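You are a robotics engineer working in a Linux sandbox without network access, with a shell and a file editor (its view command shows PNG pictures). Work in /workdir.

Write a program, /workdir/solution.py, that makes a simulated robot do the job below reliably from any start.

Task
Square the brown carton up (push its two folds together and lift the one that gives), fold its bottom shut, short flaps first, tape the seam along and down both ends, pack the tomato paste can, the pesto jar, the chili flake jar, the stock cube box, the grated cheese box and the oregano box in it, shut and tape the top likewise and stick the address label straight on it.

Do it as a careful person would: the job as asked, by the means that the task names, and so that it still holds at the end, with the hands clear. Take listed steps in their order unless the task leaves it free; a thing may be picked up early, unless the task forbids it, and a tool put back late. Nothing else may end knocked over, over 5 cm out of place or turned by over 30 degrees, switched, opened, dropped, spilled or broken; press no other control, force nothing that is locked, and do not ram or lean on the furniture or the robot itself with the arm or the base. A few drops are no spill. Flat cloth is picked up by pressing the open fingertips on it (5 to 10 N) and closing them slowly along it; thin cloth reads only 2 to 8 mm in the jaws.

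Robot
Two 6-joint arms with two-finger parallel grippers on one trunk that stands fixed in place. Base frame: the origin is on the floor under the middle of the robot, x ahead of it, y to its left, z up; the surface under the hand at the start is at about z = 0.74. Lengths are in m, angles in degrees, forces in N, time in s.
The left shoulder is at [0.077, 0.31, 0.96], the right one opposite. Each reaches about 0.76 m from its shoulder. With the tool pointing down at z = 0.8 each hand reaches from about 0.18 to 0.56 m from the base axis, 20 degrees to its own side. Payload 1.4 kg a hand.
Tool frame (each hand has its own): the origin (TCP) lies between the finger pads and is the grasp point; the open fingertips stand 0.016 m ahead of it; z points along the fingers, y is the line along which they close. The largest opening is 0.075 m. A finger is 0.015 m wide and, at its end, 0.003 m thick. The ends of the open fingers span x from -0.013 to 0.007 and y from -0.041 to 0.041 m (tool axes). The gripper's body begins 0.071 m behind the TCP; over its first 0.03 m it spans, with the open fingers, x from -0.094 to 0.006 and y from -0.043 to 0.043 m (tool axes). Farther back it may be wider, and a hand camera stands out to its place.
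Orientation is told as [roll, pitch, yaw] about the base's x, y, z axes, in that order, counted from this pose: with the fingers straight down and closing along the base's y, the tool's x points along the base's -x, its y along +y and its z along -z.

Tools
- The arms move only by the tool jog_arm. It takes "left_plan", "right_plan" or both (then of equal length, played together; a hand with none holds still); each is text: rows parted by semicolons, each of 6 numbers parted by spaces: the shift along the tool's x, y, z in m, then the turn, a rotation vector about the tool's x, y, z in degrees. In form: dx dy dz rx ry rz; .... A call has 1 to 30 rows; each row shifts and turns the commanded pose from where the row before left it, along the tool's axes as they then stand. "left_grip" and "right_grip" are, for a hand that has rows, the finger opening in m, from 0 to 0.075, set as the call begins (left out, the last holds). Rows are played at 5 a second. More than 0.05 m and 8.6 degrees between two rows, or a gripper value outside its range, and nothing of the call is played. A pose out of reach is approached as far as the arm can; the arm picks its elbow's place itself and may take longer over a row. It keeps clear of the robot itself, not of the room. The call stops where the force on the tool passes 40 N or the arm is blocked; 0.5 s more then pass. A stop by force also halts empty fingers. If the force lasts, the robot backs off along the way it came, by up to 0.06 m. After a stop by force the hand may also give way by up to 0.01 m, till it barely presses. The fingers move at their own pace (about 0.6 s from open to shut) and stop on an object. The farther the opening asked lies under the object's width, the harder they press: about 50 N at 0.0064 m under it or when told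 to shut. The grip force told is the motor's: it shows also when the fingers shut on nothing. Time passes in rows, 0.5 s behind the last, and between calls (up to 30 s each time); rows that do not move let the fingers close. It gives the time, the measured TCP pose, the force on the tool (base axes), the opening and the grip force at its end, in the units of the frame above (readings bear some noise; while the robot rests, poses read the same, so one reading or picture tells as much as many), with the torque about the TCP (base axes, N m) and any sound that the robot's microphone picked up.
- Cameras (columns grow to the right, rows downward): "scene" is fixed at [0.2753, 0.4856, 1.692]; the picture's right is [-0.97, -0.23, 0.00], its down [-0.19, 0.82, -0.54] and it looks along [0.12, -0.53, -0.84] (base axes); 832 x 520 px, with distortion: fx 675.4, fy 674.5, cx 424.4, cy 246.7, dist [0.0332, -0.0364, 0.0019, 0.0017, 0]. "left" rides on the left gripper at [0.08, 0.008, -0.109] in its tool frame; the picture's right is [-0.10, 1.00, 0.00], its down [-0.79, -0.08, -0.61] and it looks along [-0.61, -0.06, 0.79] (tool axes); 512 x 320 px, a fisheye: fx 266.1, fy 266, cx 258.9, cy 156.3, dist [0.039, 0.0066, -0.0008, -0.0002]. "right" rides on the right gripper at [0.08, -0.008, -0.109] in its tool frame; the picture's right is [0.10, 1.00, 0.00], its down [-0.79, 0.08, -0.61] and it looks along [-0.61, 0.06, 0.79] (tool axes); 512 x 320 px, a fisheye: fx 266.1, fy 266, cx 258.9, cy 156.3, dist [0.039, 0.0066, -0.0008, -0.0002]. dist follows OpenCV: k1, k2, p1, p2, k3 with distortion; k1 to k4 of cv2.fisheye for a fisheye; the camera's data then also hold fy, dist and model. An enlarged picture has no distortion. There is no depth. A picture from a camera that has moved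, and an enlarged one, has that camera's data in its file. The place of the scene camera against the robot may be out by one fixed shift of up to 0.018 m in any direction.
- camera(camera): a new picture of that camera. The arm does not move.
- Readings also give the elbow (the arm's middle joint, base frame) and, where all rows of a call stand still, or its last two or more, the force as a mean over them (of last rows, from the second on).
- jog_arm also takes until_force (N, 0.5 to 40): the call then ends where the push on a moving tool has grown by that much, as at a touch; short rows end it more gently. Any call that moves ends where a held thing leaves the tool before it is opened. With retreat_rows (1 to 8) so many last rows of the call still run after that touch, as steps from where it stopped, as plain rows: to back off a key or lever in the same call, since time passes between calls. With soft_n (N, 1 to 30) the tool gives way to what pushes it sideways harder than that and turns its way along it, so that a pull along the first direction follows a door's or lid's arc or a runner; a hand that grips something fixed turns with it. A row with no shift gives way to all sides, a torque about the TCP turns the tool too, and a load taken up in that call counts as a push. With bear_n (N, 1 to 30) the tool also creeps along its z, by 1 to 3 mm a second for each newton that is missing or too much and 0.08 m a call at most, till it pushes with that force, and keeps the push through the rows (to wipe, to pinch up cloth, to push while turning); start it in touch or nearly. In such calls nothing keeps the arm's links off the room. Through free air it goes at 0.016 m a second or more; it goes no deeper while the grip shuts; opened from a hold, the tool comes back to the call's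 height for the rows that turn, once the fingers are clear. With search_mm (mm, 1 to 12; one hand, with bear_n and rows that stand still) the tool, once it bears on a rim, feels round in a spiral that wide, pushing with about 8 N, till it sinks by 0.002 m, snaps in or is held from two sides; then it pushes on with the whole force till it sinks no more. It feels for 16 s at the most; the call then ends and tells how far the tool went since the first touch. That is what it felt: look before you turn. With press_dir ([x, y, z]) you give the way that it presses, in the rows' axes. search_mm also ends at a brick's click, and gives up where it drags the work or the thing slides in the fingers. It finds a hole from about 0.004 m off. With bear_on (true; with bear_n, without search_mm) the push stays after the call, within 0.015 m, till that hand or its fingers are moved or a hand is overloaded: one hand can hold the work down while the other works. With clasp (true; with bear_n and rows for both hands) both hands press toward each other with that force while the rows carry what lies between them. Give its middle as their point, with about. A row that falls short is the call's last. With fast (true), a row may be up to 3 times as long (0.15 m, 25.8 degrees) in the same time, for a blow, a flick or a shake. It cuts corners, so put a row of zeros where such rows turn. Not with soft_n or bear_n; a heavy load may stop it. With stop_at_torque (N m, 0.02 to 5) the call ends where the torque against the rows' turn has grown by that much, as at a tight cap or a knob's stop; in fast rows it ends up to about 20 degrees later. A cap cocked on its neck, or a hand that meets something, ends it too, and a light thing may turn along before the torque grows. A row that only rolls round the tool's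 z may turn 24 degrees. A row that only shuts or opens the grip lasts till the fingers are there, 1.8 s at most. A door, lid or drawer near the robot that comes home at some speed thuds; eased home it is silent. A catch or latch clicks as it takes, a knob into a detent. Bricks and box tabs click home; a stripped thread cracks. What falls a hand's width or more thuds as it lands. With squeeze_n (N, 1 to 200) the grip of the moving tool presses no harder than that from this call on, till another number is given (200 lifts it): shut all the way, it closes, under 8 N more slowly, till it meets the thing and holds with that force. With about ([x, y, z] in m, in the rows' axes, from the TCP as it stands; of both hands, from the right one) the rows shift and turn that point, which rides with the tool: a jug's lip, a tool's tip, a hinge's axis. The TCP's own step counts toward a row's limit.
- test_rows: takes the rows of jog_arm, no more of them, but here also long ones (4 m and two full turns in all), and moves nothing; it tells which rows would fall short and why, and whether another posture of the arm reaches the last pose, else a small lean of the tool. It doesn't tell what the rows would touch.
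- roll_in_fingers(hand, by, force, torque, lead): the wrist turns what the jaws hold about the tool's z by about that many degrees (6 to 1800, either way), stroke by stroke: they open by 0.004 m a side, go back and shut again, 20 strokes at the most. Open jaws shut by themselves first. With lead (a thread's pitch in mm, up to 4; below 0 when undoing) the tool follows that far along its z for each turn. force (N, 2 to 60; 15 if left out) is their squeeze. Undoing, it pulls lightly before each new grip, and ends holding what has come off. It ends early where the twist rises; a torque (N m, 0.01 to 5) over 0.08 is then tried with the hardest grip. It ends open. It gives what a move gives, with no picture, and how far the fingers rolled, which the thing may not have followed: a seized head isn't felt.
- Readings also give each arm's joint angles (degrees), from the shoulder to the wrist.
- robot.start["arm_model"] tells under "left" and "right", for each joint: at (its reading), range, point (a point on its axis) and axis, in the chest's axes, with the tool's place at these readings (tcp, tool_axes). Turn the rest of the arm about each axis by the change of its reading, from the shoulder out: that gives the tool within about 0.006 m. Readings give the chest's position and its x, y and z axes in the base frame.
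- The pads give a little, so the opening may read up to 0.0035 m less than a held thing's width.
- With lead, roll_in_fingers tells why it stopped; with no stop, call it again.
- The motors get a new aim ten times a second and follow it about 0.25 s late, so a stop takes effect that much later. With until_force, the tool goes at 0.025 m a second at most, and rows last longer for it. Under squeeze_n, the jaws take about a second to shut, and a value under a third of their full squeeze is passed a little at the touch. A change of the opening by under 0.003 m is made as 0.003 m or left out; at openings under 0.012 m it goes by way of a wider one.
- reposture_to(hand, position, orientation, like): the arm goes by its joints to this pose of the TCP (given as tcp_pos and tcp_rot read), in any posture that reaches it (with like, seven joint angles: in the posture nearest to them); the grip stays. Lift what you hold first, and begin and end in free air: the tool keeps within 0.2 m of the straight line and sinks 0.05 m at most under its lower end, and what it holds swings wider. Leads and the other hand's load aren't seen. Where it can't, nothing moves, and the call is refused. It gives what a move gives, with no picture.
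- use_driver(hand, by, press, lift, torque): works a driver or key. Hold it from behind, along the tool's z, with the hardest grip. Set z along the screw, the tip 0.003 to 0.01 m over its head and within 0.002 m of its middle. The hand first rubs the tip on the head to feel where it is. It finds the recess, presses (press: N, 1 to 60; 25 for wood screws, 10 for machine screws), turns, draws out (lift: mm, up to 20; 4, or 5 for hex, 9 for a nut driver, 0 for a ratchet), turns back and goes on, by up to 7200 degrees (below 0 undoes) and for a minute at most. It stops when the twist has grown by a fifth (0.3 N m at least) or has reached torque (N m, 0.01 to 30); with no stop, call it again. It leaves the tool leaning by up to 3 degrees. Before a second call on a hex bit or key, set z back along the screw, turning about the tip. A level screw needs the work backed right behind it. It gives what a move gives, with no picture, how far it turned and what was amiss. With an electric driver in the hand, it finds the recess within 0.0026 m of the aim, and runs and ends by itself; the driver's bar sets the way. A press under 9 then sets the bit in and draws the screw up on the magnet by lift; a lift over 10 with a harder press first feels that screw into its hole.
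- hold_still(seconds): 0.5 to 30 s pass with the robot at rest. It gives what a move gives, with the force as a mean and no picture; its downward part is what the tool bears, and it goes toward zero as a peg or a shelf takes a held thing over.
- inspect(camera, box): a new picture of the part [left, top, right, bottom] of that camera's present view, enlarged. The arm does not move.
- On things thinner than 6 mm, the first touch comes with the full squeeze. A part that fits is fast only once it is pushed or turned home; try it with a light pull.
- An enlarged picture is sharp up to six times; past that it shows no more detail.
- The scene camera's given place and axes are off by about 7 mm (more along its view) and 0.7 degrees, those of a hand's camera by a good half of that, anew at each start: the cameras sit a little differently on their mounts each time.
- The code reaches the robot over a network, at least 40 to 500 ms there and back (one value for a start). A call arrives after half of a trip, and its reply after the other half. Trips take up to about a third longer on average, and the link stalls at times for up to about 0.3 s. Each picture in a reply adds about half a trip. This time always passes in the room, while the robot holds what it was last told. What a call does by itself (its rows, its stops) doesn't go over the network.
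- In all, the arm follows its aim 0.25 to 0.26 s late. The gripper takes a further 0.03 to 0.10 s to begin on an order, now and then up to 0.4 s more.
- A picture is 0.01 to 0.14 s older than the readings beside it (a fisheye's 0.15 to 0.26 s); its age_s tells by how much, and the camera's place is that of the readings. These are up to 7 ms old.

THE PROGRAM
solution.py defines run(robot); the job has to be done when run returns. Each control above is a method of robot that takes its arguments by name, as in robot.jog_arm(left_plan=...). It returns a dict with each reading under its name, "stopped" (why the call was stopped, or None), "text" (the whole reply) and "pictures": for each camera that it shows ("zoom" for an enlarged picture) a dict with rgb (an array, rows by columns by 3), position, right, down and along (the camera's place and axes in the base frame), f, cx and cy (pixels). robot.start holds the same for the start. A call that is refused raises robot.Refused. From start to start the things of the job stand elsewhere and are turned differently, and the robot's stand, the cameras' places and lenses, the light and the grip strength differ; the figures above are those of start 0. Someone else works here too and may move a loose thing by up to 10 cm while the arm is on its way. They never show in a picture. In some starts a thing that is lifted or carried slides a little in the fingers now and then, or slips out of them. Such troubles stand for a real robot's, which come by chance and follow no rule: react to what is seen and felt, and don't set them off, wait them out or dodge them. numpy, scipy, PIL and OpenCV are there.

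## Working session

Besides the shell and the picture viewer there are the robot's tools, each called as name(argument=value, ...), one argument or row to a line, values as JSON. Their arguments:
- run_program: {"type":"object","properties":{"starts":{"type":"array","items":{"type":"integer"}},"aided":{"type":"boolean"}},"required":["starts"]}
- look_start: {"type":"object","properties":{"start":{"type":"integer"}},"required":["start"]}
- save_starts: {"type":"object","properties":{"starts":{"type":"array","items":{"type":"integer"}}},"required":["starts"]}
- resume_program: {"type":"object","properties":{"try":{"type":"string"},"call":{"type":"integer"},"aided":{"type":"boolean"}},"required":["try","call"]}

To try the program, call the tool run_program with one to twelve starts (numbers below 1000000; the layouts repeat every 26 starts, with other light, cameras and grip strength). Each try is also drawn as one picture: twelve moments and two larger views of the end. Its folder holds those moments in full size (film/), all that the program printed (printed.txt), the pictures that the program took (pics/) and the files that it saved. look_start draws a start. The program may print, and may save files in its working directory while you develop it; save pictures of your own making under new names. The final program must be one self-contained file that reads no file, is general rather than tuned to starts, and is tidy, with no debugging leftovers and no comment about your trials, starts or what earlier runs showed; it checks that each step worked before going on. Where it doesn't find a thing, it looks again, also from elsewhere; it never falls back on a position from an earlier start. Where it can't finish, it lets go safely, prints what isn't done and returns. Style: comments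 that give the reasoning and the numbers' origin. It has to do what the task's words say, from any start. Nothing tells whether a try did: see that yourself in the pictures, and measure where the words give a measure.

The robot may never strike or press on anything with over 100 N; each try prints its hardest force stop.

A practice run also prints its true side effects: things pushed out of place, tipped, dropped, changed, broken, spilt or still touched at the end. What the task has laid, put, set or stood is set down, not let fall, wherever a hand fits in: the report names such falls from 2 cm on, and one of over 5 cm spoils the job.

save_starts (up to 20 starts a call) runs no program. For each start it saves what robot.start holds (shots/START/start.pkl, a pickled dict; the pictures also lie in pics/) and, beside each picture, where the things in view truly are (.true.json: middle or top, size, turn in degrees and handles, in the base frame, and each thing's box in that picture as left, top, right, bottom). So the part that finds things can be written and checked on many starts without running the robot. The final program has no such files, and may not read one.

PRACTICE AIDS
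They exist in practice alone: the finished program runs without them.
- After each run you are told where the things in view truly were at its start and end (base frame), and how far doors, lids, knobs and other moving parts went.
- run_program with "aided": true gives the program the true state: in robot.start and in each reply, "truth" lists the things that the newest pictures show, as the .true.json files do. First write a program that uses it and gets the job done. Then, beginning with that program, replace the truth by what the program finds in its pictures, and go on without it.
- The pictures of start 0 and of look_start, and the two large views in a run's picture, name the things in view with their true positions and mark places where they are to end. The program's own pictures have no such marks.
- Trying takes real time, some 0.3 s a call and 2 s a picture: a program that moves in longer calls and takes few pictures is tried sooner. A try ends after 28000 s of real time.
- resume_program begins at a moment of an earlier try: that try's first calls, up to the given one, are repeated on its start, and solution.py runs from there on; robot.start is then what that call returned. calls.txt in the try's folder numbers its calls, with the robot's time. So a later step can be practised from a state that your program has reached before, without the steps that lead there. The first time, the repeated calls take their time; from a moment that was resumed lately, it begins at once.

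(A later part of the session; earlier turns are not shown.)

```bash
cd /workdir && sed -n '/== 15/,$p' runs/107_start81/out.txt | cut -c1-330 | head -50; cat src/tape.py
```

```text
== 15 fold the short top flaps: call 502 t 994 cpu 97
502 close_top (0.374,0.0583,0.349) -0.782
502 slide (0.43,-0.048,24) 0.889
507 felt {-0.00262 -0.00331}
514 LOOK88 132,133 k3 419,-34,15 sh90 90,90,90,90/0,61,1,67 
514 close_top (0.419,-0.0343,14.6) 0.945
   STOP 538 stopped in row 2 (left hand): the force on the tool passed its limit a
     l 2 rows; aims 23,37,106,0,40,0 23,37,108,-2,42,-2 23,38,110,-3,45,-3 read 21,35,0,107,-18,36,7 tcp 459,-5,891 F 0,2,11 from 23,37,106,0,40,0
Backing off: stopped in row 2 (left hand): the force on the tool passed its limit at 48 N (the readings are from after the stop); the commanded pose is now the measured one
551 LOOK71 65,-64 k3 384,-49,16 sh90 90,90,90,90/11,75,5,67 | TRUE k3 381,-49,15 sh90 90,90,90,90/12,78,2,78 t0
554 LOOK82 204,-69 k3 383,-49,16 sh90 90,90,90,90/11,75,2,69 | TRUE k3 381,-49,15 sh90 90,90,90,90/12,78,2,78 t0
554 close_top (0.383,-0.0489,15.5) 0.902
594 LOOK83 136,-50 k3 372,-51,17 sh90 90,90,90,90/53,87,51,89 
== 16 fold the long top flaps: call 594 t 1148 cpu 106
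[tape 71]598 tape (0.372,-0.0509,17) -3.1
598 slide (0.49,-0.03,18) 0.534
603 felt {0.000527 -0.00392}
610 LOOK87 140,140 k3 491,-22,19 sh90 90,90,90,90/52,84,50,89 
610 tape (0.491,-0.0215,19) 0.341
[glance 72 74 d-1,-1]Backing off: the right hand cannot reach [0.39 0.27 0.86]
Backing off: the right hand cannot reach [0.39 0.27 0.87]
Backing off: the right hand cannot reach [0.39 0.27 0.87]
   ! 671 left hand out of reach, approached as far as the arm can row 1 (row 1: the arm would meet the other arm; short by 0.008 m and 0.0 degrees)
     l 5 rows; aims 54,3,117,7,130,36 54,2,117,9,130,37 read 21,35,0,107,-18,36,7 tcp 459,-5,891 F 0,2,11 from 54,3,117,7,130,36
   ! 673 left hand out of reach, approached as far as the arm can row 1 (row 1: the arm would meet the other arm; short by 0.009 m and 0.0 degrees)
     l 6 rows; aims 54,3,118,6,130,36 55,2,117,9,130,37 read 21,35,0,107,-18,36,7 tcp 459,-5,891 F 0,2,11 from 54,3,118,6,130,36
Backing off: the right hand cannot reach [0.39 0.27 0.87]
   ! 676 left hand out of reach, approached as far as the arm can row 1 (row 1: the arm would meet the other arm; short by 0.007 m and 0.0 degrees)
     l 4 rows; aims 54,3,118,6,130,36 55,2,117,8,130,37 read 21,35,0,107,-18,36,7 tcp 459,-5,891 F 0,2,11 from 54,3,118,6,130,36
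   ! 678 left hand out of reach, approached as far as the arm can row 1 (row 1: the arm would meet the other arm; short by 0.008 m and 0.0 degrees)
     l 5 rows; aims 54,3,118,6,130,36 55,2,117,8,130,37 read 21,35,0,107,-18,36,7 tcp 459,-5,891 F 0,2,11 from 54,3,118,6,130,36
   ! 680 left hand out of reach, approached as far as the arm can row 1 (row 1: the arm would meet the other arm; short by 0.01 m and 0.0 degrees)
     l 6 rows; aims 54,3,117,7,130,36 55,2,117,9,130,37 read 21,35,0,107,-18,36,7 tcp 459,-5,891 F 0,2,11 from 54,3,117,7,130,36
Backing off: the right hand cannot reach [0.39 0.27 0.87]
   ! 683 left hand out of reach, approached as far as the arm can row 1 (row 1: the arm would meet the other arm; short by 0.008 m and 0.0 degrees)
     l 4 rows; aims 54,3,118,6,130,36 55,2,117,8,130,37 read 21,35,0,107,-18,36,7 tcp 459,-5,891 F 0,2,11 from 54,3,118,6,130,36
   ! 685 left hand out of reach, approached as far as the arm can row 1 (row 1: the arm would meet the other arm; short by 0.008 m and 0.0 degrees)
     l 5 rows; aims 54,3,118,6,130,36 55,2,117,8,130,37 read 21,35,0,107,-18,36,7 tcp 459,-5,891 F 0,2,11 from 54,3,118,6,130,36
   ! 687 left hand out of reach, approached as far as the arm can row 1 (row 1: the arm would meet the other arm; short by 0.01 m and 0.0 degrees)
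     l 6 rows; aims 54,3,118,6,130,36 55,2,117,9,130,37 read 21,35,0,107,-18,36,7 tcp 459,-5,891 F 0,2,11 from 54,3,118,6,130,36
Backing off: the right hand cannot reach [0.39 0.27 0.87]
   ! 690 left hand out of reach, approached as far as the arm can row 1 (row 1: the arm would meet the other arm; short by 0.007 m and 0.0 degrees)
     l 4 rows; aims 54,3,118,6,130,36 55,2,117,8,130,37 read 21,35,0,107,-18,36,7 tcp 459,-5,891 F 0,2,11 from 54,3,118,6,130,36
   ! 692 left hand out of reach, approached as far as the arm can row 1 (row 1: the arm would meet the other arm; short by 0.008 m and 0.0 degrees)
     l 5 rows; aims 54,3,118,6,130,36 55,2,117,8,130,37 read 21,35,0,107,-18,36,7 tcp 459,-5,891 F 0,2,11 from 54,3,118,6,130,36
   ! 694 left hand out of reach, approached as far as the arm can row 1 (row 1: the arm would meet the other arm; short by 0.01 m and 0.0 degrees)
     l 6 rows; aims 54,3,117,6,130,36 55,2,117,9,130,37 read 21,35,0,107,-18,36,7 tcp 459,-5,891 F 0,2,11 from 54,3,117,6,130,36
Backing off: the right hand cannot reach [0.39 0.27 0.87]
   ! 697 left hand out of reach, approached as far as the arm can row 1 (row 1: the arm would meet the other arm; short by 0.008 m and 0.0 degrees)
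     l 4 rows; aims 54,3,117,6,130,36 55,2,117,8,130,37 read 21,35,0,107,-18,36,7 tcp 459,-5,891 F 0,2,11 from 54,3,117,6,130,36


# The tape gun in its own frame, which is the tool's frame for a plain grip on the handle from above.
ROLLER, ROLLER_RADIUS, ROLL, ROLL_RADIUS = vec(0.189, 0.03, -0.006), 0.014, vec(0.085, -0.027, -0.006), 0.055
GUN = np.array([(x, 0, -0.006, 0.017) for x in np.arange(-0.085, 0.02, 0.015)]
               + [(*(ROLL + rot(Z, a) @ vec(0.03, 0, z)), 0.026) for a in range(0, 360, 36) for z in (-0.008, 0.008)]
               + [(x, y, z, r) for x, y, r in ((0.189, 0.03, 0.014), (0.165, 0.02, 0.014), (0.18, 0.0, 0.012))
                  for z in (-0.024, -0.006, 0.012)])
GUN_WEIGHT, GUN_MIDDLE, HANDLE = 4.5, vec(0.07, -0.015, -0.006), 0.022
GUN_HEIGHT = BOARD_TOP + 0.023      # of that frame while the gun lies on its board


def gun_solids(F):
    """Handle, roll and head of the gun lying at F."""
    return {'gun handle': (F @ pose((-0.037, 0, -0.006)), vec(0.066, 0.012, 0.016)),
            'gun roll': (F @ pose(ROLL), vec(ROLL_RADIUS, 0, 0.029)),
            'gun head': (F @ pose((0.17, 0.012, -0.006)), vec(0.035, 0.033, 0.029))}


GUN_PARTS = tuple(gun_solids(np.eye(4)))


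def least_tilt(arm, *frames):
    """The least lean of the hand along the handle with which it reaches the gun at these places."""
    for tilt in range(0, 46, 3):
        if min(arm.margin(shifted(F @ pose(NO_SHIFT, rot(Y, -tilt)), h * Z)) for F in frames for h in (0, 0.075)) > 3:
            return tilt
    raise Trouble('the tape gun lies out of reach')


def look_at_gun(job):
    points = apply(job.gun, [(x, y, -0.03) for x in (-0.1, -0.04, 0.02, 0.08, 0.12) for y in (-0.06, 0.01)])
    find_gun(job, job.look(RIGHT, points, 2, distance=0.26), job.gun[:2, 3] - 0.13, job.gun[:2, 3] + 0.13)


def take_gun(job, tilt):
    """Grip the handle from above, the hand leaning along it by `tilt`; returns the tool's pose in the gun's frame."""
    arm, grip = job.arms[RIGHT], pose(NO_SHIFT, rot(Y, -tilt))
    T = job.gun @ grip
    job.travel({RIGHT: shifted(T, 0.075 * Z)}, {RIGHT: 0.06}, rest=2)
    if confirm([job.bot.picture(RIGHT)], GUN_TOPS[1:], job.gun, 0.006) is None:
        job.doubt('tape gun', job.gun)
    job.bot.steer({RIGHT: [Key(shifted(T, h * Z)) for h in (0.045, 0.02, 0.0)]}, step=0.012)
    job.bot.move({RIGHT: [arm.goal]}, {RIGHT: 0.0}, rest=5, squeeze_n=200)
    if not arm.holds(HANDLE):
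        job.bot.move({RIGHT: [arm.goal]}, {RIGHT: 0.06}, rest=4)
        raise Trouble('the fingers did not close on the handle of the tape gun')
    for name in GUN_PARTS:
        del job.things[name]
    arm.load, arm.weight = carried(GUN, inv(grip)), (GUN_WEIGHT, apply(inv(grip), GUN_MIDDLE))
    return grip


def lay_gun(job, F, grip):
    """Lower the gun from just over F and let go."""
    arm, T = job.arms[RIGHT], F @ grip
    job.bot.steer({RIGHT: [Key(shifted(T, h * Z)) for h in (0.015, 0.008, 0.003)]}, step=0.01)
    arm.weight = None
    job.bot.move({RIGHT: [T]}, step=0.004)
    job.bot.move({RIGHT: [T]}, {RIGHT: 0.06}, rest=4)
    arm.load, job.gun = None, F
    job.things.update(gun_solids(F))
    job.bot.move({RIGHT: [shifted(T, 0.075 * Z)]})


def shift_gun(job, F):
    """Move the gun a little on its board."""
    start = job.gun
    grip = take_gun(job, least_tilt(job.arms[RIGHT], start, F))
    job.bot.move({RIGHT: [shifted(start @ grip, 0.015 * Z), shifted(F @ grip, 0.015 * Z)]}, step=0.01)
    lay_gun(job, F, grip)


def nearer_place(job):
    """The nearest place on its board where the hand can take the gun from straight above."""
    others = job.others('gun board', *GUN_PARTS) + job.carton.panels
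    options = []
    for along, aside, turn in itertools.product(np.arange(0, 0.101, 0.01), (0, 0.01, 0.02), range(0, 26, 5)):
        F = turned(job.gun @ pose((along, -aside, 0)), Z, -turn, apply(job.gun, ROLL + (along, -aside, 0)))
        if min(job.arms[RIGHT].margin(shifted(F, h * Z)) for h in (0, 0.05)) > 5:
            options.append((along + aside + turn / 500 + 0.1 * crowding(carried(GUN, F), others), F))
    if not options:
        raise Trouble('the tape gun lies out of reach')
    return min(options, key=first)[1]


def roller_keys(carton):
    """The roller's way: up the right wall and onto the flaps, along the seam, down the left wall, and the cut.

    The gun is drawn handle first, at 10 to 105 degrees to the card: steeper, its blade touches, which is
    what cuts the tape in the end.  Tape takes from about 4 N on.  A roller that pushes over an edge would
    drag the carton along, so it goes round the edges in the air.
    """
    u, ahead = carton.along, carton.across
    wall, top = HALF[0] + ROLLER_RADIUS, HALF[2] + ROLLER_RADIUS + 0.001

    def key(s, h, angle, force=0.0, normal=NO_FORCE):
        return key_at(carton.middle + s * u + h * Z, axes(ahead, x=-rot(ahead, angle) @ u), ROLLER, force * normal, normal)

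    low = -0.006                    # 58 mm under the edge; a longer tail does not come off the roll in one piece
    up = [key(-wall - 0.02, low, 100), key(-wall, low, 100, 0, u), key(-wall, low, 100, 7, u)]
    up += [key(-wall, h, 100, 6, u) for h in (0.006, 0.02, 0.034, 0.046)]
    up += [key(-wall, 0.05, 100), key(0.003 - wall, top - 0.002, 100), key(0.012 - wall, top + 0.003, 100)]
    up += [key(s, top, angle, force, -Z) for s, angle, force in ((-0.116, 100, 0), (-0.115, 100, 5), (-0.098, 95, 9), (-0.08, 90, 10))]
    along = [key(s, top, np.interp(s, (-0.08, 0, 0.1), (90, 58, 32)), 10, -Z) for s in np.linspace(-0.06, 0.1, 8)]
    along += [key(0.106, top, 24, 8, -Z), key(0.11, top, 15, 5, -Z), key(0.117, top, 15), key(0.13, top + 0.002, 15),
              key(wall + 0.005, top - 0.003, 15), key(wall + 0.008, 0.045, 15), key(wall + 0.006, 0.04, 15)]
    down = [key(wall, 0.04, 15, force, -u) for force in (0, 2, 4, 6)]
    down += [key(wall, h, 15, 6, -u) for h in np.arange(0.032, -0.02, -0.008)] + [key(wall, -0.016, 15, 2, -u)]
    cut = [key(wall, -0.016, a, 1, -u) for a in (24, 32, 38, 44, 50)] + [key(wall + 0.03, -0.01, 50), key(wall + 0.04, 0.06, 45)]
    return up, along, down, cut


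def tape(job, carton, end):
    """Tape the seam of the end that is up, while the left hand holds flaps and carton."""
    bot, left, right = job.bot, job.arms[LEFT], job.arms[RIGHT]
    shut = carton.folded(WALLS, end, 90.0)
    up, along, down, cut = roller_keys(carton)
    probes = [up[0], up[2], up[6], up[-1], along[3], along[7], along[-1], down[3], down[-2], cut[4], cut[-1]]
    yield min(right.margin(key) for key in probes) / 8
    balls = [arm_balls(RIGHT, key.T, HANDLE, GUN) for key in probes]
    others = job.around(*GUN_PARTS)
    yield min(clearance(b, others) for b in balls) / 0.012
    top = carton.middle + HALF[2] * Z

    # The left hand first holds both long flaps down, a fingertip on each, till the tape has taken hold of them.
    def straddle(pitch, twist, aside):
        R = rot(Z, twist) @ axes(rot(carton.across, -pitch) @ -Z, y=carton.across)
        keys = [key_at(top + aside * carton.along + h * Z, R, vec(0.007, 0, 0.016), -f * Z)
                for h, f in ((0.07, 0), (0.04, 0), (0.02, 8), (0.001, 16))]
        own = arm_balls(LEFT, keys[-1].T, OPEN)
        return min(1.0, left.margin(keys[0]) / 10, left.margin(keys[-1]) / 10, clearance(own, others) / 0.02,
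                   (min(apart(own, b) for b in balls[:4]) - 0.01) / 0.02) - 2 * aside, keys

    merit, hold = max((straddle(*stance) for stance in itertools.product((35, 25, 45), (0, -15, 15, -30), (0, 0.025, 0.05))), key=first)
    yield merit
    # Later it presses on the taped top, or the roller would push the carton away from the last wall.
    touch = Touch(top + 0.01 * carton.along, -Z, -12 * Z, shut.panels)
    touch.avoid = np.vstack(balls[6:9])
    (press,), merit = fingertip_keys(left, [touch], others)
    yield merit
    yield

    def draw():
        job.travel({LEFT: hold[0].T}, {LEFT: OPEN})
        bot.move({LEFT: hold[1:]}, step=0.01)
        job.carton = shut
        trace('spy', job)  #D
        grip = take_gun(job, 0)
        bot.move({RIGHT: [shifted(job.gun, 0.03 * Z), shifted(job.gun, 0.075 * Z)]}, step=0.01)
        try:
            job.travel({RIGHT: up[0].T})
            bot.steer({RIGHT: up}, 0.6, 0.035, 0.008)
            trace('spy', job)  #D
            bot.move({LEFT: [eased(hold[-1]), eased(hold[-1], 0.05 * Z + 0.03 * carton.along)]})
            job.park(LEFT)
            bot.steer({RIGHT: along}, 0.6, 0.035, 0.008)
            trace('spy', job)  #D
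            job.travel({LEFT: eased(press, 0.02 * Z).T}, {LEFT: 0.0})
            bot.move({LEFT: [eased(press, -0.003 * Z), press]}, step=0.008)
            bot.steer({RIGHT: down}, 0.6, 0.035, 0.008)
            trace('spy', job)  #D
            bot.move({LEFT: [eased(press), eased(press, 0.02 * Z)]})
            job.park(LEFT)
            bot.steer({RIGHT: cut}, 0.6, 0.035, 0.008)
        except Trouble as trouble:
            print('Backing off:', trouble)
            job.withdraw()
        job.travel({RIGHT: shifted(job.gun, 0.075 * Z)})
        bot.move({RIGHT: [shifted(job.gun, 0.03 * Z)]})
        lay_gun(job, job.gun, grip)
        yield

    job.expect(draw(), shut, carton)


def seal(job, end, liked):
    """Tape that end.  The gun is first set nearer if the hand cannot take it from straight above."""
    look_at_gun(job)
    if least_tilt(job.arms[RIGHT], job.gun):
        job.gun_home = job.gun if job.gun_home is None else job.gun_home
        shift_gun(job, nearer_place(job))
        look_at_gun(job)
    job.do(tape, liked, end)


def return_gun(job):
    look_at_gun(job)
    shift_gun(job, job.gun_home)
    job.gun_home = None
```

```bash
cd /workdir && cat src/job.py src/plan.py
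```

```text
TRUNK = [box((0.02, 0, 0.83), (0.25, 0.8, 0.05)), box((0.0, 0, 1.3), (0.06, 0.06, 0.9))]     # shelf and mast
TABLE_TOP = box((0.6, 0, TABLE - 0.02), (0.9, 2.0, 0.04))
BOARD_TOP = TABLE + 0.009           # of the two wooden boards that the goods and the tape gun lie on
PLACE_SCALE = vec(1, 0.7, 0.003)    # how much x, y and a degree of turn count when places are compared
AMPLE = 0.55                        # a merit with which a step is carried out as the carton stands


def rate(step, floor=-np.inf):
    """Let a step plan, and return its least merit (1 is ample, under 0 fails).

    A step is a generator: it yields merits while it plans, then None, and then moves the arms.
    """
    worst = 2.0
    for merit in step:
        if merit is None or min(worst, merit) <= floor:
            return worst if merit is None else min(worst, merit)
        worst = min(worst, merit)
    return worst


def perform(step):
    for _ in step:
        pass


def best_of(steps, count=14):
    """Of (label, step) in the order of liking, the first with ample merit or else the best: merit, label, step."""
    best = (0.0, None, None)
    for label, step in itertools.islice(steps, count):
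        merit = rate(step, best[0] + 0.05 * bool(best[0]))
        if merit > best[0] + 0.05 * bool(best[0]):
            best = (merit, label, step)
        if merit > AMPLE:
            break
    return best


def area(low, high, height):
    return np.array([(x, y, height) for x in np.linspace(low[0], high[0], 8) for y in np.linspace(low[1], high[1], 8)])


def wall_at(y):
    """The room's wall at the table's right end."""
    return box((0.5, y - 0.1, 1.1), (1.6, 0.2, 1.0))


class Job:
    """What is known of the table, and the ways to look at it."""

    def __init__(self, robot):
        self.bot = Bot(robot)
        self.arms = self.bot.arms
        self.carton = self.gun = self.gun_home = self.label = self.label_skew = self.table_edge = None
        self.packed = {}            # name: solid, in the carton's frame
        self.taken = None           # name of the one in the left hand, and the tool's pose where it was gripped
        self.fall = None            # over which place of the table a thing has left the fingers
        self.doubted = {}           # name: where a last look before gripping did not show it
        self.setbacks = []          # where the carton stood each time that the present step failed
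        self.goods_seen = False     # whether nothing has gone amiss since the last look at the goods
        # Solids of all else around.  Till they are found, keep over 0.1 m and short of the instruction card.
        self.things = {'clutter': box((0.6, 0, TABLE + 0.05), (0.9, 2.0, 0.1)), 'card': box((0.82, 0, 0.95), (0.4, 1.2, 0.4)),
                       'wall': wall_at(-0.66)}

    def around(self, *but):
        """All that the arms must keep clear of, except the carton and the things named."""
        return TRUNK + [TABLE_TOP] + self.others(*but)

    def others(self, *but):
        return [solid for name, solid in self.things.items() if name not in but]

    def everything(self):
        return self.around() + (self.carton.panels if self.carton else [])

    def travel(self, goals, grips=None, rest=0):
        self.bot.travel(goals, self.everything(), grips, rest=rest)

    def park(self, *hands):
        if hands:
            self.travel({h: parked(h) for h in hands})

    def withdraw(self):
        """Out of whatever the hands have run into: ease off, draw back along the fingers and upward, and park."""
        for hand, arm in self.arms.items():
            if arm.weight:
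                self.bot.move({hand: [eased(arm.goal)]}, {hand: 0.0}, rest=8)
                if arm.gap < 0.008:
                    arm.load = arm.weight = None
                    self.fall = arm.goal.T[:2, 3]
            for back in (0.0, 0.015, 0.025, 0.04):
                # Fingers that are shut on a flap would drag the carton along.
                grip = {hand: 0.02} if arm.load is None and arm.grip == 0 and arm.gap > 0.0015 else None
                try:
                    self.bot.move({hand: [eased(arm.goal, back * unit(Z - 1.2 * arm.goal.T[:3, 2]))]}, grip, step=0.01, rest=2)
                except Trouble:
                    continue
        self.park(*HANDS)

    def room(self, carton, frames=None):
        """Merit of the carton's place, or of its poses on a way: 15 mm from other things is ample."""
        edges = np.vstack([apply(F, half * (a, 0, b)) for F, half in carton.panels for a in np.linspace(-1, 1, 9) for b in (-1, 0, 1)])
        balls = np.column_stack([apply(inv(carton.T), edges), np.full(len(edges), BOARD / 2)])
        return min(clearance(carried(balls, T), self.others() + [SHELF]) for T in frames or [carton.T]) / 0.015

    def footing(self, carton):
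        """Merit of its stand on the table.  A corner may overhang, the more the broader the carton stands."""
        walls = np.vstack([apply(F, half * CORNERS) for F, half in carton.panels[::3]])
        return (walls[:, 0].min() - self.table_edge + (0.005, 0.025, 0.005, 0.05)[carton.turns]) / 0.015

    def look(self, hand, points, count=1, direction=-Z, distance=0.3, earlier=()):
        """Pictures from `count` places that between them show the points, above all those not yet well seen."""
        arm, views = self.arms[hand], []
        for _ in range(count):
            wanted = np.ones(len(points))
            for view in [*earlier, *views]:
                near = np.linalg.norm(points - view.T[:3, 3], axis=1) < 1.4 * distance
                wanted *= np.where(near & view.shows(points), 0.3, 1)
            aside = 0.3 * rot(Z, 137 * (len(earlier) + len(views))) @ X * bool(earlier or views)
            self.travel({hand: vantage(arm, points, wanted, unit(direction) + aside, distance, self.everything(),
                                       self.arms[OTHER[hand]].balls())}, {hand: OPEN}, rest=2)
            views.append(self.bot.picture(hand))
            views[-1].screens = self.carton.panels if self.carton else []
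        return views

    def search(self, hand, name, views, points, finder, enough):
        """What the finder finds in the views; if it is not clearly there, look from elsewhere and add to them."""
        for more in (0, 1, 1, 2):
            views += self.look(hand, points, more, earlier=views)
            score, found = finder()
            if isinstance(found, np.ndarray): trace('found', self, name, score, found)  #D
            if score > enough:
                return found
        raise Trouble('the %s is not to be seen' % name)

    def seek(self, hand, name, views, parts, low, high, angles=(0,), enough=0.3):
        return self.search(hand, name, views, area(low, high, parts[0][0][0][2, 3]),
                           lambda: find(views, parts, low, high, angles, cell=0.003), enough)

    def doubt(self, name, T):
        """A last look has not shown the thing at T: give up, unless it has been found there again since it last did not."""
        before, self.doubted[name] = self.doubted.get(name), T[:3, 3]
        if before is None or np.linalg.norm(before - T[:3, 3]) > 0.008:
            raise Trouble('the %s is no longer where it was' % name)

    def look_at_carton(self, *guesses):
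        """See with the empty hands how the carton stands, in one of the ways guessed; the first is the likeliest."""
        guesses, views, hands = guesses or [self.carton], [], [h for h in HANDS if self.arms[h].load is None]
        # Where a hand stands, the carton is not.
        both = np.vstack([arm.balls() for arm in self.arms.values()])
        obstacles = self.around() + [panel for guess in guesses for panel in guess.panels if clearance(both, [panel]) > 0]
        points = np.vstack([guess.corners for guess in guesses])
        self.park(*(h for h in HANDS if h not in hands))
        for ahead, distance, enough in ((0.35, 0.38, 0.72), (0.9, 0.44, 0.66), (0.0, 0.32, 0.55)):
            goals, avoid = {}, np.array([(*guesses[0].middle[:2], z, 0.01) for z in (0.95, 1.0, 1.05, 1.1, 1.15)])
            avoid = np.vstack([avoid] + [self.arms[h].balls() for h in HANDS if h not in hands])
            for hand in hands:
                goals[hand] = vantage(self.arms[hand], points, np.ones(len(points)), (ahead, -0.8 * SIDE[hand], -1), distance, obstacles, avoid)
                avoid = np.vstack([avoid, self.arms[hand].balls(goals[hand], OPEN)])
            self.bot.travel(goals, obstacles, {h: OPEN for h in hands}, rest=2)
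            views += [self.bot.picture(hand) for hand in hands]
            fits = [fit_carton(views, guess) for guess in guesses]
            _, share, carton = max(fits, key=lambda fit: fit[0] + 10 * (fit is fits[0]))
            trace('carton', self, fits, views)  #D
            if share > enough and len(views) > 1:
                self.carton = carton
                return
        raise Trouble('the carton does not stand in any way that was foreseen')

    def places(self, liked, turns=0):
        """The carton at places that have room for it, the nearest to one of the liked ones first."""
        grid = np.array(list(itertools.product(np.arange(self.table_edge + 0.05, 0.61, 0.02), np.arange(-0.24, 0.13, 0.03), range(-24, 43, 6))))
        cost = cdist(grid * PLACE_SCALE, np.array(liked) * PLACE_SCALE).min(1) + 0.15 * np.linalg.norm((grid - self.carton.place) * PLACE_SCALE, axis=1)
        offered = np.zeros((0, 3))
        for place in grid[np.argsort(cost)]:
            # Near neighbours of a place that did not do are skipped, or the search would get nowhere.
            if cdist([place * PLACE_SCALE], offered).min(initial=1) > 0.012 + 0.002 * len(offered):
                carton = max((self.carton.at(place + y * Y, turns) for y in (0, 0.012, -0.012)), key=lambda c: min(self.room(c), 1))
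                if self.footing(carton) > AMPLE and self.room(carton) > AMPLE:
                    offered = np.vstack([offered, place * PLACE_SCALE])
                    yield carton

    def expect(self, step, *outcomes):
        """Carry out a planned step, and then see which of the outcomes it had."""
        try:
            perform(step)
            self.carton = outcomes[0]
        except Trouble as trouble:
            print('Backing off:', trouble)
            self.withdraw()
            outcomes = outcomes[::-1]
        self.look_at_carton(*outcomes)

    def balked(self, carton):
        """Whether the present step has failed twice with the carton standing so."""
        return sum(np.linalg.norm((place - carton.place) * PLACE_SCALE) < 0.025 for place in self.setbacks) > 1

    def do(self, step, liked, *arguments):
        """Carry out a step.  If the arms cannot where the carton stands, slide it first to where they can."""
        def by_way_of(there):
            yield from itertools.takewhile(lambda merit: merit is not None, step(self, there, *arguments))
            yield from slide(self, self.carton, there)

        enough = AMPLE
        for moves in range(5):
            plan = step(self, self.carton, *arguments)
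            here = min(rate(plan, 0.0), 0.1 if self.balked(self.carton) else 2)
            trace('note', self, step.__name__, self.carton.place, here)  #D
            if here > enough or moves == 4:
                break
            merit, there, move = best_of(((carton, by_way_of(carton)) for carton in self.places(liked) if not self.balked(carton)),
                                         14 * (1 + len(self.setbacks)))
            if there is None or merit < here + 0.15 and here > 0:
                break
            trace('note', self, 'slide', there.place, merit)  #D
            self.expect(move, there, self.carton)
            if np.linalg.norm((there.place - self.carton.place) * PLACE_SCALE) < 0.025:
                enough = 0.25
        if here <= 0:
            raise Trouble('the arms find no way to do it')
        perform(plan)


class Touch:
    """One moment of a fingertip's push: where, which way, the force, and how the things stand then."""

    def __init__(self, point, push, force, boxes, turn=np.eye(3)):
        self.point, self.push, self.force = np.asarray(point, float), unit(push), np.asarray(force, float)
        self.boxes, self.turn, self.avoid = boxes, turn, None


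TIP_CORNERS = vec([0.007, 0.003, 0.016], [0.007, -0.003, 0.016], [-0.005, 0.003, 0.016], [-0.005, -0.003, 0.016])
# The corners of the rail plate, the back of the motor and the camera.
OUTERMOST = np.array([(x, y, -0.067, 0.013) for x in (-0.083, -0.005) for y in (-0.03, 0.03)] + [PALM[34], PALM[-1]])


def key_at(point, R, at, force=NO_FORCE, firm=NO_FORCE):
    return Key(pose(point - R @ at, R), force, at, firm)


def fingertip_keys(arm, touches, obstacles, follow=(0.0,), slant=(0, 90), near=0.012, firm=NO_FORCE):
    """Keys for the shut fingertips along the touches, and how good they are (1 is ample, under 0 fails).

    The hand may turn by a share (one of `follow`) of what the touched thing turns.  Of all orientations
    the one is taken that keeps farthest from joint limits, obstacles and the rest of the touched thing.
    """
    probes = [touches[i] for i in sorted(set(np.rint(np.linspace(0, len(touches) - 1, 6)).astype(int)))]
    turns = {(t, share): from_rotvec(share * rotvec(t.turn)) for t in touches for share in follow}

    def keys(R, share, some):
        frames = [turns[t, share] @ R for t in some]
        at = TIP_CORNERS[np.argmax(TIP_CORNERS @ sum(F.T @ t.push for F, t in zip(frames, some)))]
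        return [key_at(t.point, F, at, t.force, firm) for F, t in zip(frames, some)]

    def posture(T, touch):
        angle = np.degrees(np.arccos(np.minimum(T[..., :3, 2] @ touch.push, 1)))
        return np.min([joint_margin(inverse(arm.hand, T)) / 14, 1 + (angle - slant[0]) / 10, 1 + (slant[1] - angle) / 20], 0)

    def fit(balls, touch):
        """The hand has to fit in a cone that stands on the contact, with a fifth of the distance to spare."""
        away = np.linalg.norm(balls[:, :3] - touch.point, axis=1)
        spare = np.where(away > near, distances(balls, touch.boxes) / np.minimum(away + 1e-9, 0.1) / 0.2, 2)
        return np.minimum(spare, (distances(balls, obstacles) - 0.004) / 0.02)

    def merit(R, share, floor):
        worst = 2.0
        for key, touch in zip(keys(R, share, probes), probes):
            balls = arm.balls(key.T, 0.0)
            worst = min(worst, posture(key.T, touch), fit(balls[len(LINKS):], touch).min(),
                        clearance(balls[:len(LINKS)], touch.boxes + obstacles) / 0.03,
                        2.0 if touch.avoid is None else (apart(balls, touch.avoid) - 0.012) / 0.02)
            if worst <= floor:
                return worst
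            worst = min(worst, arm.margin(key) / 10)
        return worst

    # All orientations are first sifted at once by the joints and by the hand's outermost points.
    pool = ORIENTATIONS[ORIENTATIONS[:, :, 2] @ probes[len(probes) // 2].push > 0.1]
    shares = np.arange(len(pool)) % len(follow)
    bound = np.full(len(pool), 2.0)
    for touch in probes:
        live = np.nonzero(bound > -0.5)[0]
        R = np.array([turns[touch, share] for share in follow])[shares[live]] @ pool[live]
        T = poses(touch.point - R @ TIP, R)
        bound[live] = np.minimum(bound[live], posture(T, touch))
        T, live = T[bound[live] > -0.5], live[bound[live] > -0.5]
        places = (OUTERMOST[:, :3] @ T[:, :3, :3].transpose(0, 2, 1) + T[:, None, :3, 3]).reshape(-1, 3)
        balls = np.column_stack([places, np.tile(OUTERMOST[:, 3], len(live))])
        bound[live] = np.minimum(bound[live], fit(balls, touch).reshape(-1, len(OUTERMOST)).min(1))
    best = (-1.0, pool[0], follow[0])
    for i in np.argsort(-bound)[:400]:
        if bound[i] > best[0]:
            best = max(best, (merit(pool[i], follow[shares[i]], best[0]), pool[i], follow[shares[i]]), key=first)
    for spread in np.linspace(9, 1.5, 70 if best[0] > -0.6 else 0):
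        R = from_rotvec(CHANCE.normal(size=3) * spread) @ best[1]
        best = max(best, (merit(R, best[2], best[0]), R, best[2]), key=first)
    return keys(*best[1:], touches), best[0]


def eased(key, shift=NO_FORCE):
    """The key without its force, and shifted."""
    return Key(shifted(key.T, shift), NO_FORCE, key.at)


def crowding(balls, solids):
    """Grows steeply as the balls near any of the solids: by 1 for each that they touch."""
    return np.exp(-np.maximum(gaps(balls, solids).min(1), -0.03) / 0.006).sum()


def strain(arm, T):
    """Likewise for the joint limits."""
    return 2 * math.exp(-max(arm.margin(T), -30) / 4)


def least(cost, limits):
    """The step within the limits (either way) that costs least."""
    limits = np.asarray(limits, float)
    return limits * minimize(lambda u: math.log(cost(u * limits) + 0.01 * (1 + u @ u)), np.zeros(len(limits)), method='L-BFGS-B',
                             bounds=[(-1, 1)] * len(limits), options={'maxiter': 6, 'maxls': 4, 'ftol': 0.003, 'eps': 0.02}).x


def way_up(arm, T, gap, load, solids, rise, slant=0.0):
    """Poses from T upward, 0.02 m apart, each swerving and turning a little to where there is most room.

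    With a slant of 1 the way leads back along the fingers.
    """
    way, drift = [T], -0.02 * slant * T[:2, 2] / max(-T[2, 2], 0.7)
    while way[-1][2, 3] < T[2, 3] + rise:
        def step(x):
            return pose(way[-1][:3, 3] + (*(x[:2] + drift), 0.02), from_rotvec(x[2:]) @ way[-1][:3, :3])

        way.append(step(least(lambda x: crowding(arm_balls(arm.hand, step(x), gap, load), solids) + strain(arm, step(x)),
                              (0.01, 0.01, 6, 6, 6))))
    return way
```

```bash
cd /workdir && sed -n '1,/== 0/p' runs/107_start82/out.txt | cut -c1-400; sed -n '/== 8/,/== 9/p' runs/107_start82/out.txt | cut -c1-400; echo; sed -n '/== 0/,/== 1 /p' runs/107_start83/out.txt | cut -c1-300; echo;  sed -n '/== 13/,/== 14/p' runs/107_start84/out.txt | cut -c1-300; cat src/survey.py
```

```text
Looking again: no flat carton in view
Looking again: no flat carton in view
Looking again: no flat carton in view
Backing off: the flat carton cannot be made out
Looking again: no flat carton in view
Looking again: no flat carton in view
Looking again: no flat carton in view
Backing off: the flat carton cannot be made out
[edge 73][instruction 73][tape 62][label 36 e-3,2][gun 36 e1,-6][chili 60 e0,4][grated 64 e-1,4][pesto 65 e-1,5][stock 56 e-1,5][tomato 38 e0,6][oregano 68 e0,3][goods 42 e1,3]== 0 find the things: call 181 t 383 cpu 24
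== 8 stand it on its bottom: call 477 t 999 cpu 81
[chili 58 e0,5][grated 66 e0,5][pesto 68 e1,7][stock 53 e-1,6][tomato 38 e-1,7][oregano 73 e0,4]484 pack_next (0.38,0.0514,1.05) 2
485 slot 0.871
485 restage stock cube box 0.0951 0.397
[glance 68 68 d-2,0]491 grip -36.3 (-0.427,1.97,2.83)
Backing off: the fingers did not close on the stock cube box
505 LOOK82 66 k3 382,50,1 sh90 90,90,90,90/1,2,2,2 
[chili 58 e0,4][grated 69 e0,4][pesto 67 e0,7][stock 25 e8,1][tomato 33 e-1,7][oregano 52 e0,4]513 pack_next (0.382,0.0503,0.844) 2
514 slot 0.891
[glance 34 34 d4,-2]520 grip -12.3 (0.323,2.5,2.16)
Backing off: the fingers did not close on the stock cube box
534 LOOK88 106 k3 382,50,1 sh90 90,90,90,90/2,2,1,1 
[chili 64 e-1,5][grated 70 e0,4][pesto 64 e0,7][stock 21 e-218,-11][stock 23 e10,5][stock 23 e10,5][stock 22 e12,9]Backing off: the stock cube box is not to be seen
559 LOOK81 96 k3 380,51,2 sh90 90,90,90,90/1,3,1,1 
[chili 59 e1,5][grated 66 e0,5][pesto 62 e0,8][stock 22 e-16,37]569 locate stock 0.185 (0.219,0.212)
[stock 18 e13,-4]571 locate stock 0.186 (0.206,0.199)
[stock 18 e-16,37]575 locate stock 0.174 (0.221,0.202)
[stock 18 e-1,7]Backing off: the stock cube box is not to be seen
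585 LOOK87 91 k3 381,49,1 sh90 90,90,90,90/1,2,1,0 
[chili 56 e0,2][grated 72 e0,4][pesto 70 e-1,3][stock 21 e-219,-2]593 locate stock 0.185 (0.31,0.331)
[stock 28 e13,0][tomato 45 e-1,6][oregano 67 e-1,2]593 pack_next (0.381,0.0495,0.946) 0.1
593 slide (0.353,0.048,0) 0.566
598 felt {-0.000431 -0.00505}
   ! 603 left hand out of reach, approached as far as the arm can row 5 (row 5: the arm would meet the robot's body; short by 0.007 m and 5.0 degrees)
Backing off: left hand out of reach, approached as far as the arm can
614 LOOK86 88 k3 345,49,8 sh89 90,90,90,90/1,2,3,1 
[chili 59 e-1,5][grated 65 e-1,5][pesto 69 e-1,8]620 locate stock 0.244 (0.458,0.346)
[stock 38 e0,6][tomato 28 e-1,8][oregano 78 e0,4]620 pack_next (0.345,0.0488,7.57) 2
621 slot 0.576
[glance 51 44 d-5,-1]628 grip -0.3 (-0.788,-0.145,0.0307)
[over 82 d-2,-2,0]637 put -0.3 (0.403,-0.842,3.35)
[glance 3 3 d-2,4]== 9 pack the stock cube box: call 641 t 1356 cpu 120

[edge 71][instruction 67][tape 62][label 61 e-1,0][gun 38 e1,-1][chili 54 e0,3][grated 37 e1,3][pesto 62 e2,2][stock 63 e-1,1][tomato 50 e1,2][oregano 54 e1,3][goods 40 e0,1]== 0 find the things: call 53 t 139 cpu 22
53 opening (0.439,-0.167,28.6) 0.702
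57 close look (-0.00121,-0.00127,0.307) {(20,10) (12,20)}
59 floor (0.744,0.741)
61 felt {-9.49e-05 -0.00144} 0.409
   STOP 62 stopped in row 11 (left hand): the arm was blocked (hand on something 
     l 25 rows; aims 41,31,122,-24,87,71 41,31,122,-24,87,71 41,31,122,-22,87,70 read 41,32,0,123,1,93,64 tcp 344,16,761 F 0,0,0 from 41,31,123,-8,90,68
     r 25 rows; aims -6,52,76,61,51,-28 -6,52,76,61,51,-28 -6,51,76,61,52,-29 read -7,51,0,76,44,69,-35 tcp 521,-324,782 F 0,-1,1 from -7,53,76,49,62,-32
Backing off: stopped in row 11 (left hand): the arm was blocked (hand on something outside); the commanded pose is now the measured one
76 LOOK99 108,-59 k0 441,-171,27 sh2 -1,0,-1,0/2,-0,-1,0 
76 opening (0.441,-0.171,27.2) 0.634
80 close look (-0.00358,-0.00274,-0.00122) {(20,10) (12,20)}
82 floor (0.744,0.741)
84 felt {-0.00068 -0.000897} 0.408
   STOP 85 stopped in row 11 (left hand): the arm was blocked (hand on something 
     l 25 rows; aims 41,32,120,-22,85,69 41,32,120,-22,85,69 41,32,120,-21,86,68 read 40,32,0,121,3,92,63 tcp 350,14,762 F 2,-1,0 from 40,32,121,-7,89,66
     r 25 rows; aims -7,51,77,60,51,-28 -7,51,77,60,51,-28 -7,51,77,60,52,-28 read -8,51,0,76,44,69,-34 tcp 518,-329,784 F 2,0,0 from -7,53,77,48,62,-31
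Backing off: stopped in row 11 (left hand): the arm was blocked (hand on something outside); the commanded pose is now the measured one
99 LOOK100 126,-38 k0 441,-176,25 sh3 1,-0,-1,0/1,0,0,0 
99 opening (0.441,-0.176,24.9) 0.1
99 slide (0.499,-0.18,0) 0.74
112 LOOK99 131,135 k0 476,-176,12 sh3 1,-1,0,3/2,1,1,2 
112 opening (0.476,-0.176,11.8) 0.671
116 close look (-0.00149,-0.00113,0.201) {(20,20) (12,20)}
118 floor (0.743,0.741)
120 felt {-0.00171 -0.00129} 0.406
121 gave 0.0109
132 LOOK94 88,-73 k0 510,-228,12 sh87 -1,0,-1,-3/1,0,0,-0 
== 1 open the carton: call 132 t 324 cpu 34

[glance 28 28 d1,-1]== 13 pack the oregano box: call 413 t 931 cpu 80
413 pack_next (0.331,0.0611,-0.125) 2
414 slot 0.865
[glance 66 66 d2,0]420 grip -42 (0.741,3.12,-0.208)
Backing off: the fingers did not close on the chili flake jar
434 LOOK86 108 k3 330,59,-0 sh89 90,90,90,90/0,2,1,1 
[chili 59 e0,2]440 pack_next (0.33,0.0586,-0.0527) 2
441 slot 0.87
[glance 66 66 d0,0]447 grip -1.7 (2.21,2.98,1.43)
[over 95 d0,-6,0]456 put -1.7 (0.974,2.93,-1.95)
[glance 55 55 d-1,5]== 14 pack the chili flake jar: call 460 t 1028 cpu 83


GUN_TOPS = [part(0.085, 0.027, 0.805, 0.073, 0, RED), part(-0.037, 0, 0.793, 0.127, 0.0215, RED)]      # core and handle
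LABEL_TOPS = [part(0, 0, 0.815, 0.114, 0.076, WHITE), part(0.03, 0, 0.815, 0.106, 0.114, DARK)]        # label and feeder


def calibrate_arms(job):
    """Look at the flat carton from six postures of each arm, and fit the arms' errors to its outline."""
    bot = job.bot
    job.travel({h: arm.goal.T for h, arm in job.arms.items()}, {h: OPEN for h in HANDS})
    job.park(*HANDS)
    views = [bot.picture(camera) for camera in ('scene', *HANDS)]
    for attempt in range(3):
        try:
            if attempt:
                views = []
                for hand in HANDS:
                    views += job.look(hand, area((0.3, -0.35), (0.6, 0.2), TABLE), 1 + attempt, distance=0.4)
                    job.park(hand)
            middle, views = Carton(find_flat_carton(views)).middle, []
            for hand, arm in job.arms.items():
                frames = [T for T in lookouts(arm, middle, -Z, (0.27, 0.4), 40 + 5 * attempt)[attempt::3]
                          if is_free(arm, T, job.around(), job.arms[OTHER[hand]].balls())]
                for T in spread_out(hand, frames, 6):
                    job.travel({hand: T}, rest=2)
                    views.append(bot.picture(hand))
                job.park(hand)
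            job.carton = Carton(calibrate(bot, views, find_flat_carton(views)))
            return views
        except Trouble as trouble:
            print('Looking again:', trouble)
    raise Trouble('the flat carton cannot be made out')


def find_gun(job, views, low=(0.2, -0.8), high=(0.62, -0.3)):
    """It lies on its side at the right, its handle to the outside."""
    T = job.seek(RIGHT, 'tape gun', views, GUN_TOPS, low, high, range(40, 141, 5), enough=0.4)
    job.gun = refine(views, GUN_TOPS, T)[0] @ pose(NO_SHIFT, np.diag([1.0, -1.0, -1.0]))
    job.gun[2, 3] = GUN_HEIGHT
    job.things.update(gun_solids(job.gun))


def find_label(job, views, low=(0.4, -0.7), high=(0.78, -0.1)):
    """Its free edge points roughly at the robot."""
    T = job.seek(RIGHT, 'label', views, LABEL_TOPS, low, high, range(-60, 61, 5))
    T = refine(views, LABEL_TOPS, T)[0]
    job.label = T @ pose((-LABEL_LENGTH / 2, 0, LABEL_HEIGHT - T[2, 3]))
    job.things['feeder'] = job.label @ pose((0.082, 0, -0.0375)), vec(0.06, 0.059, 0.0375)
    job.things['label'] = job.label @ pose((0.015, 0, 0)), vec(0.015, LABEL_WIDTH / 2, 0.002)


def find_board(job, hand, name, views, size, middle, reach, angles):
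    T = job.seek(hand, name, views, [part(0, 0, BOARD_TOP, *size, WOOD)], middle - reach, middle + reach, angles, enough=0.2)
    job.things[name] = shifted(T, (TABLE + BOARD_TOP) / 2 * Z), vec(*size, BOARD_TOP - TABLE) / 2


def survey(job):
    """Calibrate the arms and find all that matters on the table."""
    earlier = calibrate_arms(job)
    views = {}
    for hand, low, high in ((RIGHT, (0.25, -0.72), (0.7, -0.25)), (LEFT, (0.28, 0.08), (0.72, 0.48))):
        views[hand] = [v for v in earlier if v.hand == hand]
        views[hand] += job.look(hand, area(low, high, TABLE + 0.05), 4, distance=0.33)
        job.park(hand)
    both = views[LEFT] + views[RIGHT]
    # The table's edge runs across in front of the robot, and the card leans back from its foot 0.5 m behind that.
    job.table_edge = job.seek(LEFT, 'edge of the table', both, [part(0, 0, TABLE, 0, 0.9)], (0.15, -0.12), (0.42, -0.08))[0, 3]
    foot = job.seek(LEFT, 'instruction card', both, [part(0, 0, TABLE + 0.002, 0, 0.42)],
                    (job.table_edge + 0.42, -0.3), (job.table_edge + 0.57, 0.2), range(-20, 21, 2), enough=0.45)
    job.things['card'] = foot @ pose(TABLE * Z, rot(Y, 25)) @ pose((0.02, 0, 0.15)), vec(0.02, 0.22, 0.15)
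    job.park(LEFT)
    find_gun(job, views[RIGHT])
    find_label(job, views[RIGHT])
    find_board(job, RIGHT, 'gun board', views[RIGHT], (0.33, 0.15), apply(job.gun, (0.05, -0.016, 0))[:2], 0.11,
               yaw_of(job.gun) + np.arange(-32, 33, 4))
    T, half = job.things['gun board']
    job.things['wall'] = wall_at(min(-0.66, apply(T, half * CORNERS)[:, 1].min() - 0.05))
    job.park(RIGHT)
    find_goods(job, views[LEFT], (0.25, 0.0), (0.75, 0.55))
    find_board(job, LEFT, 'goods board', views[LEFT], (0.29, 0.2), np.mean([job.things[n][0][:2, 3] for n in GOODS], 0), 0.05,
               range(-32, 33, 4))
    del job.things['clutter']
```

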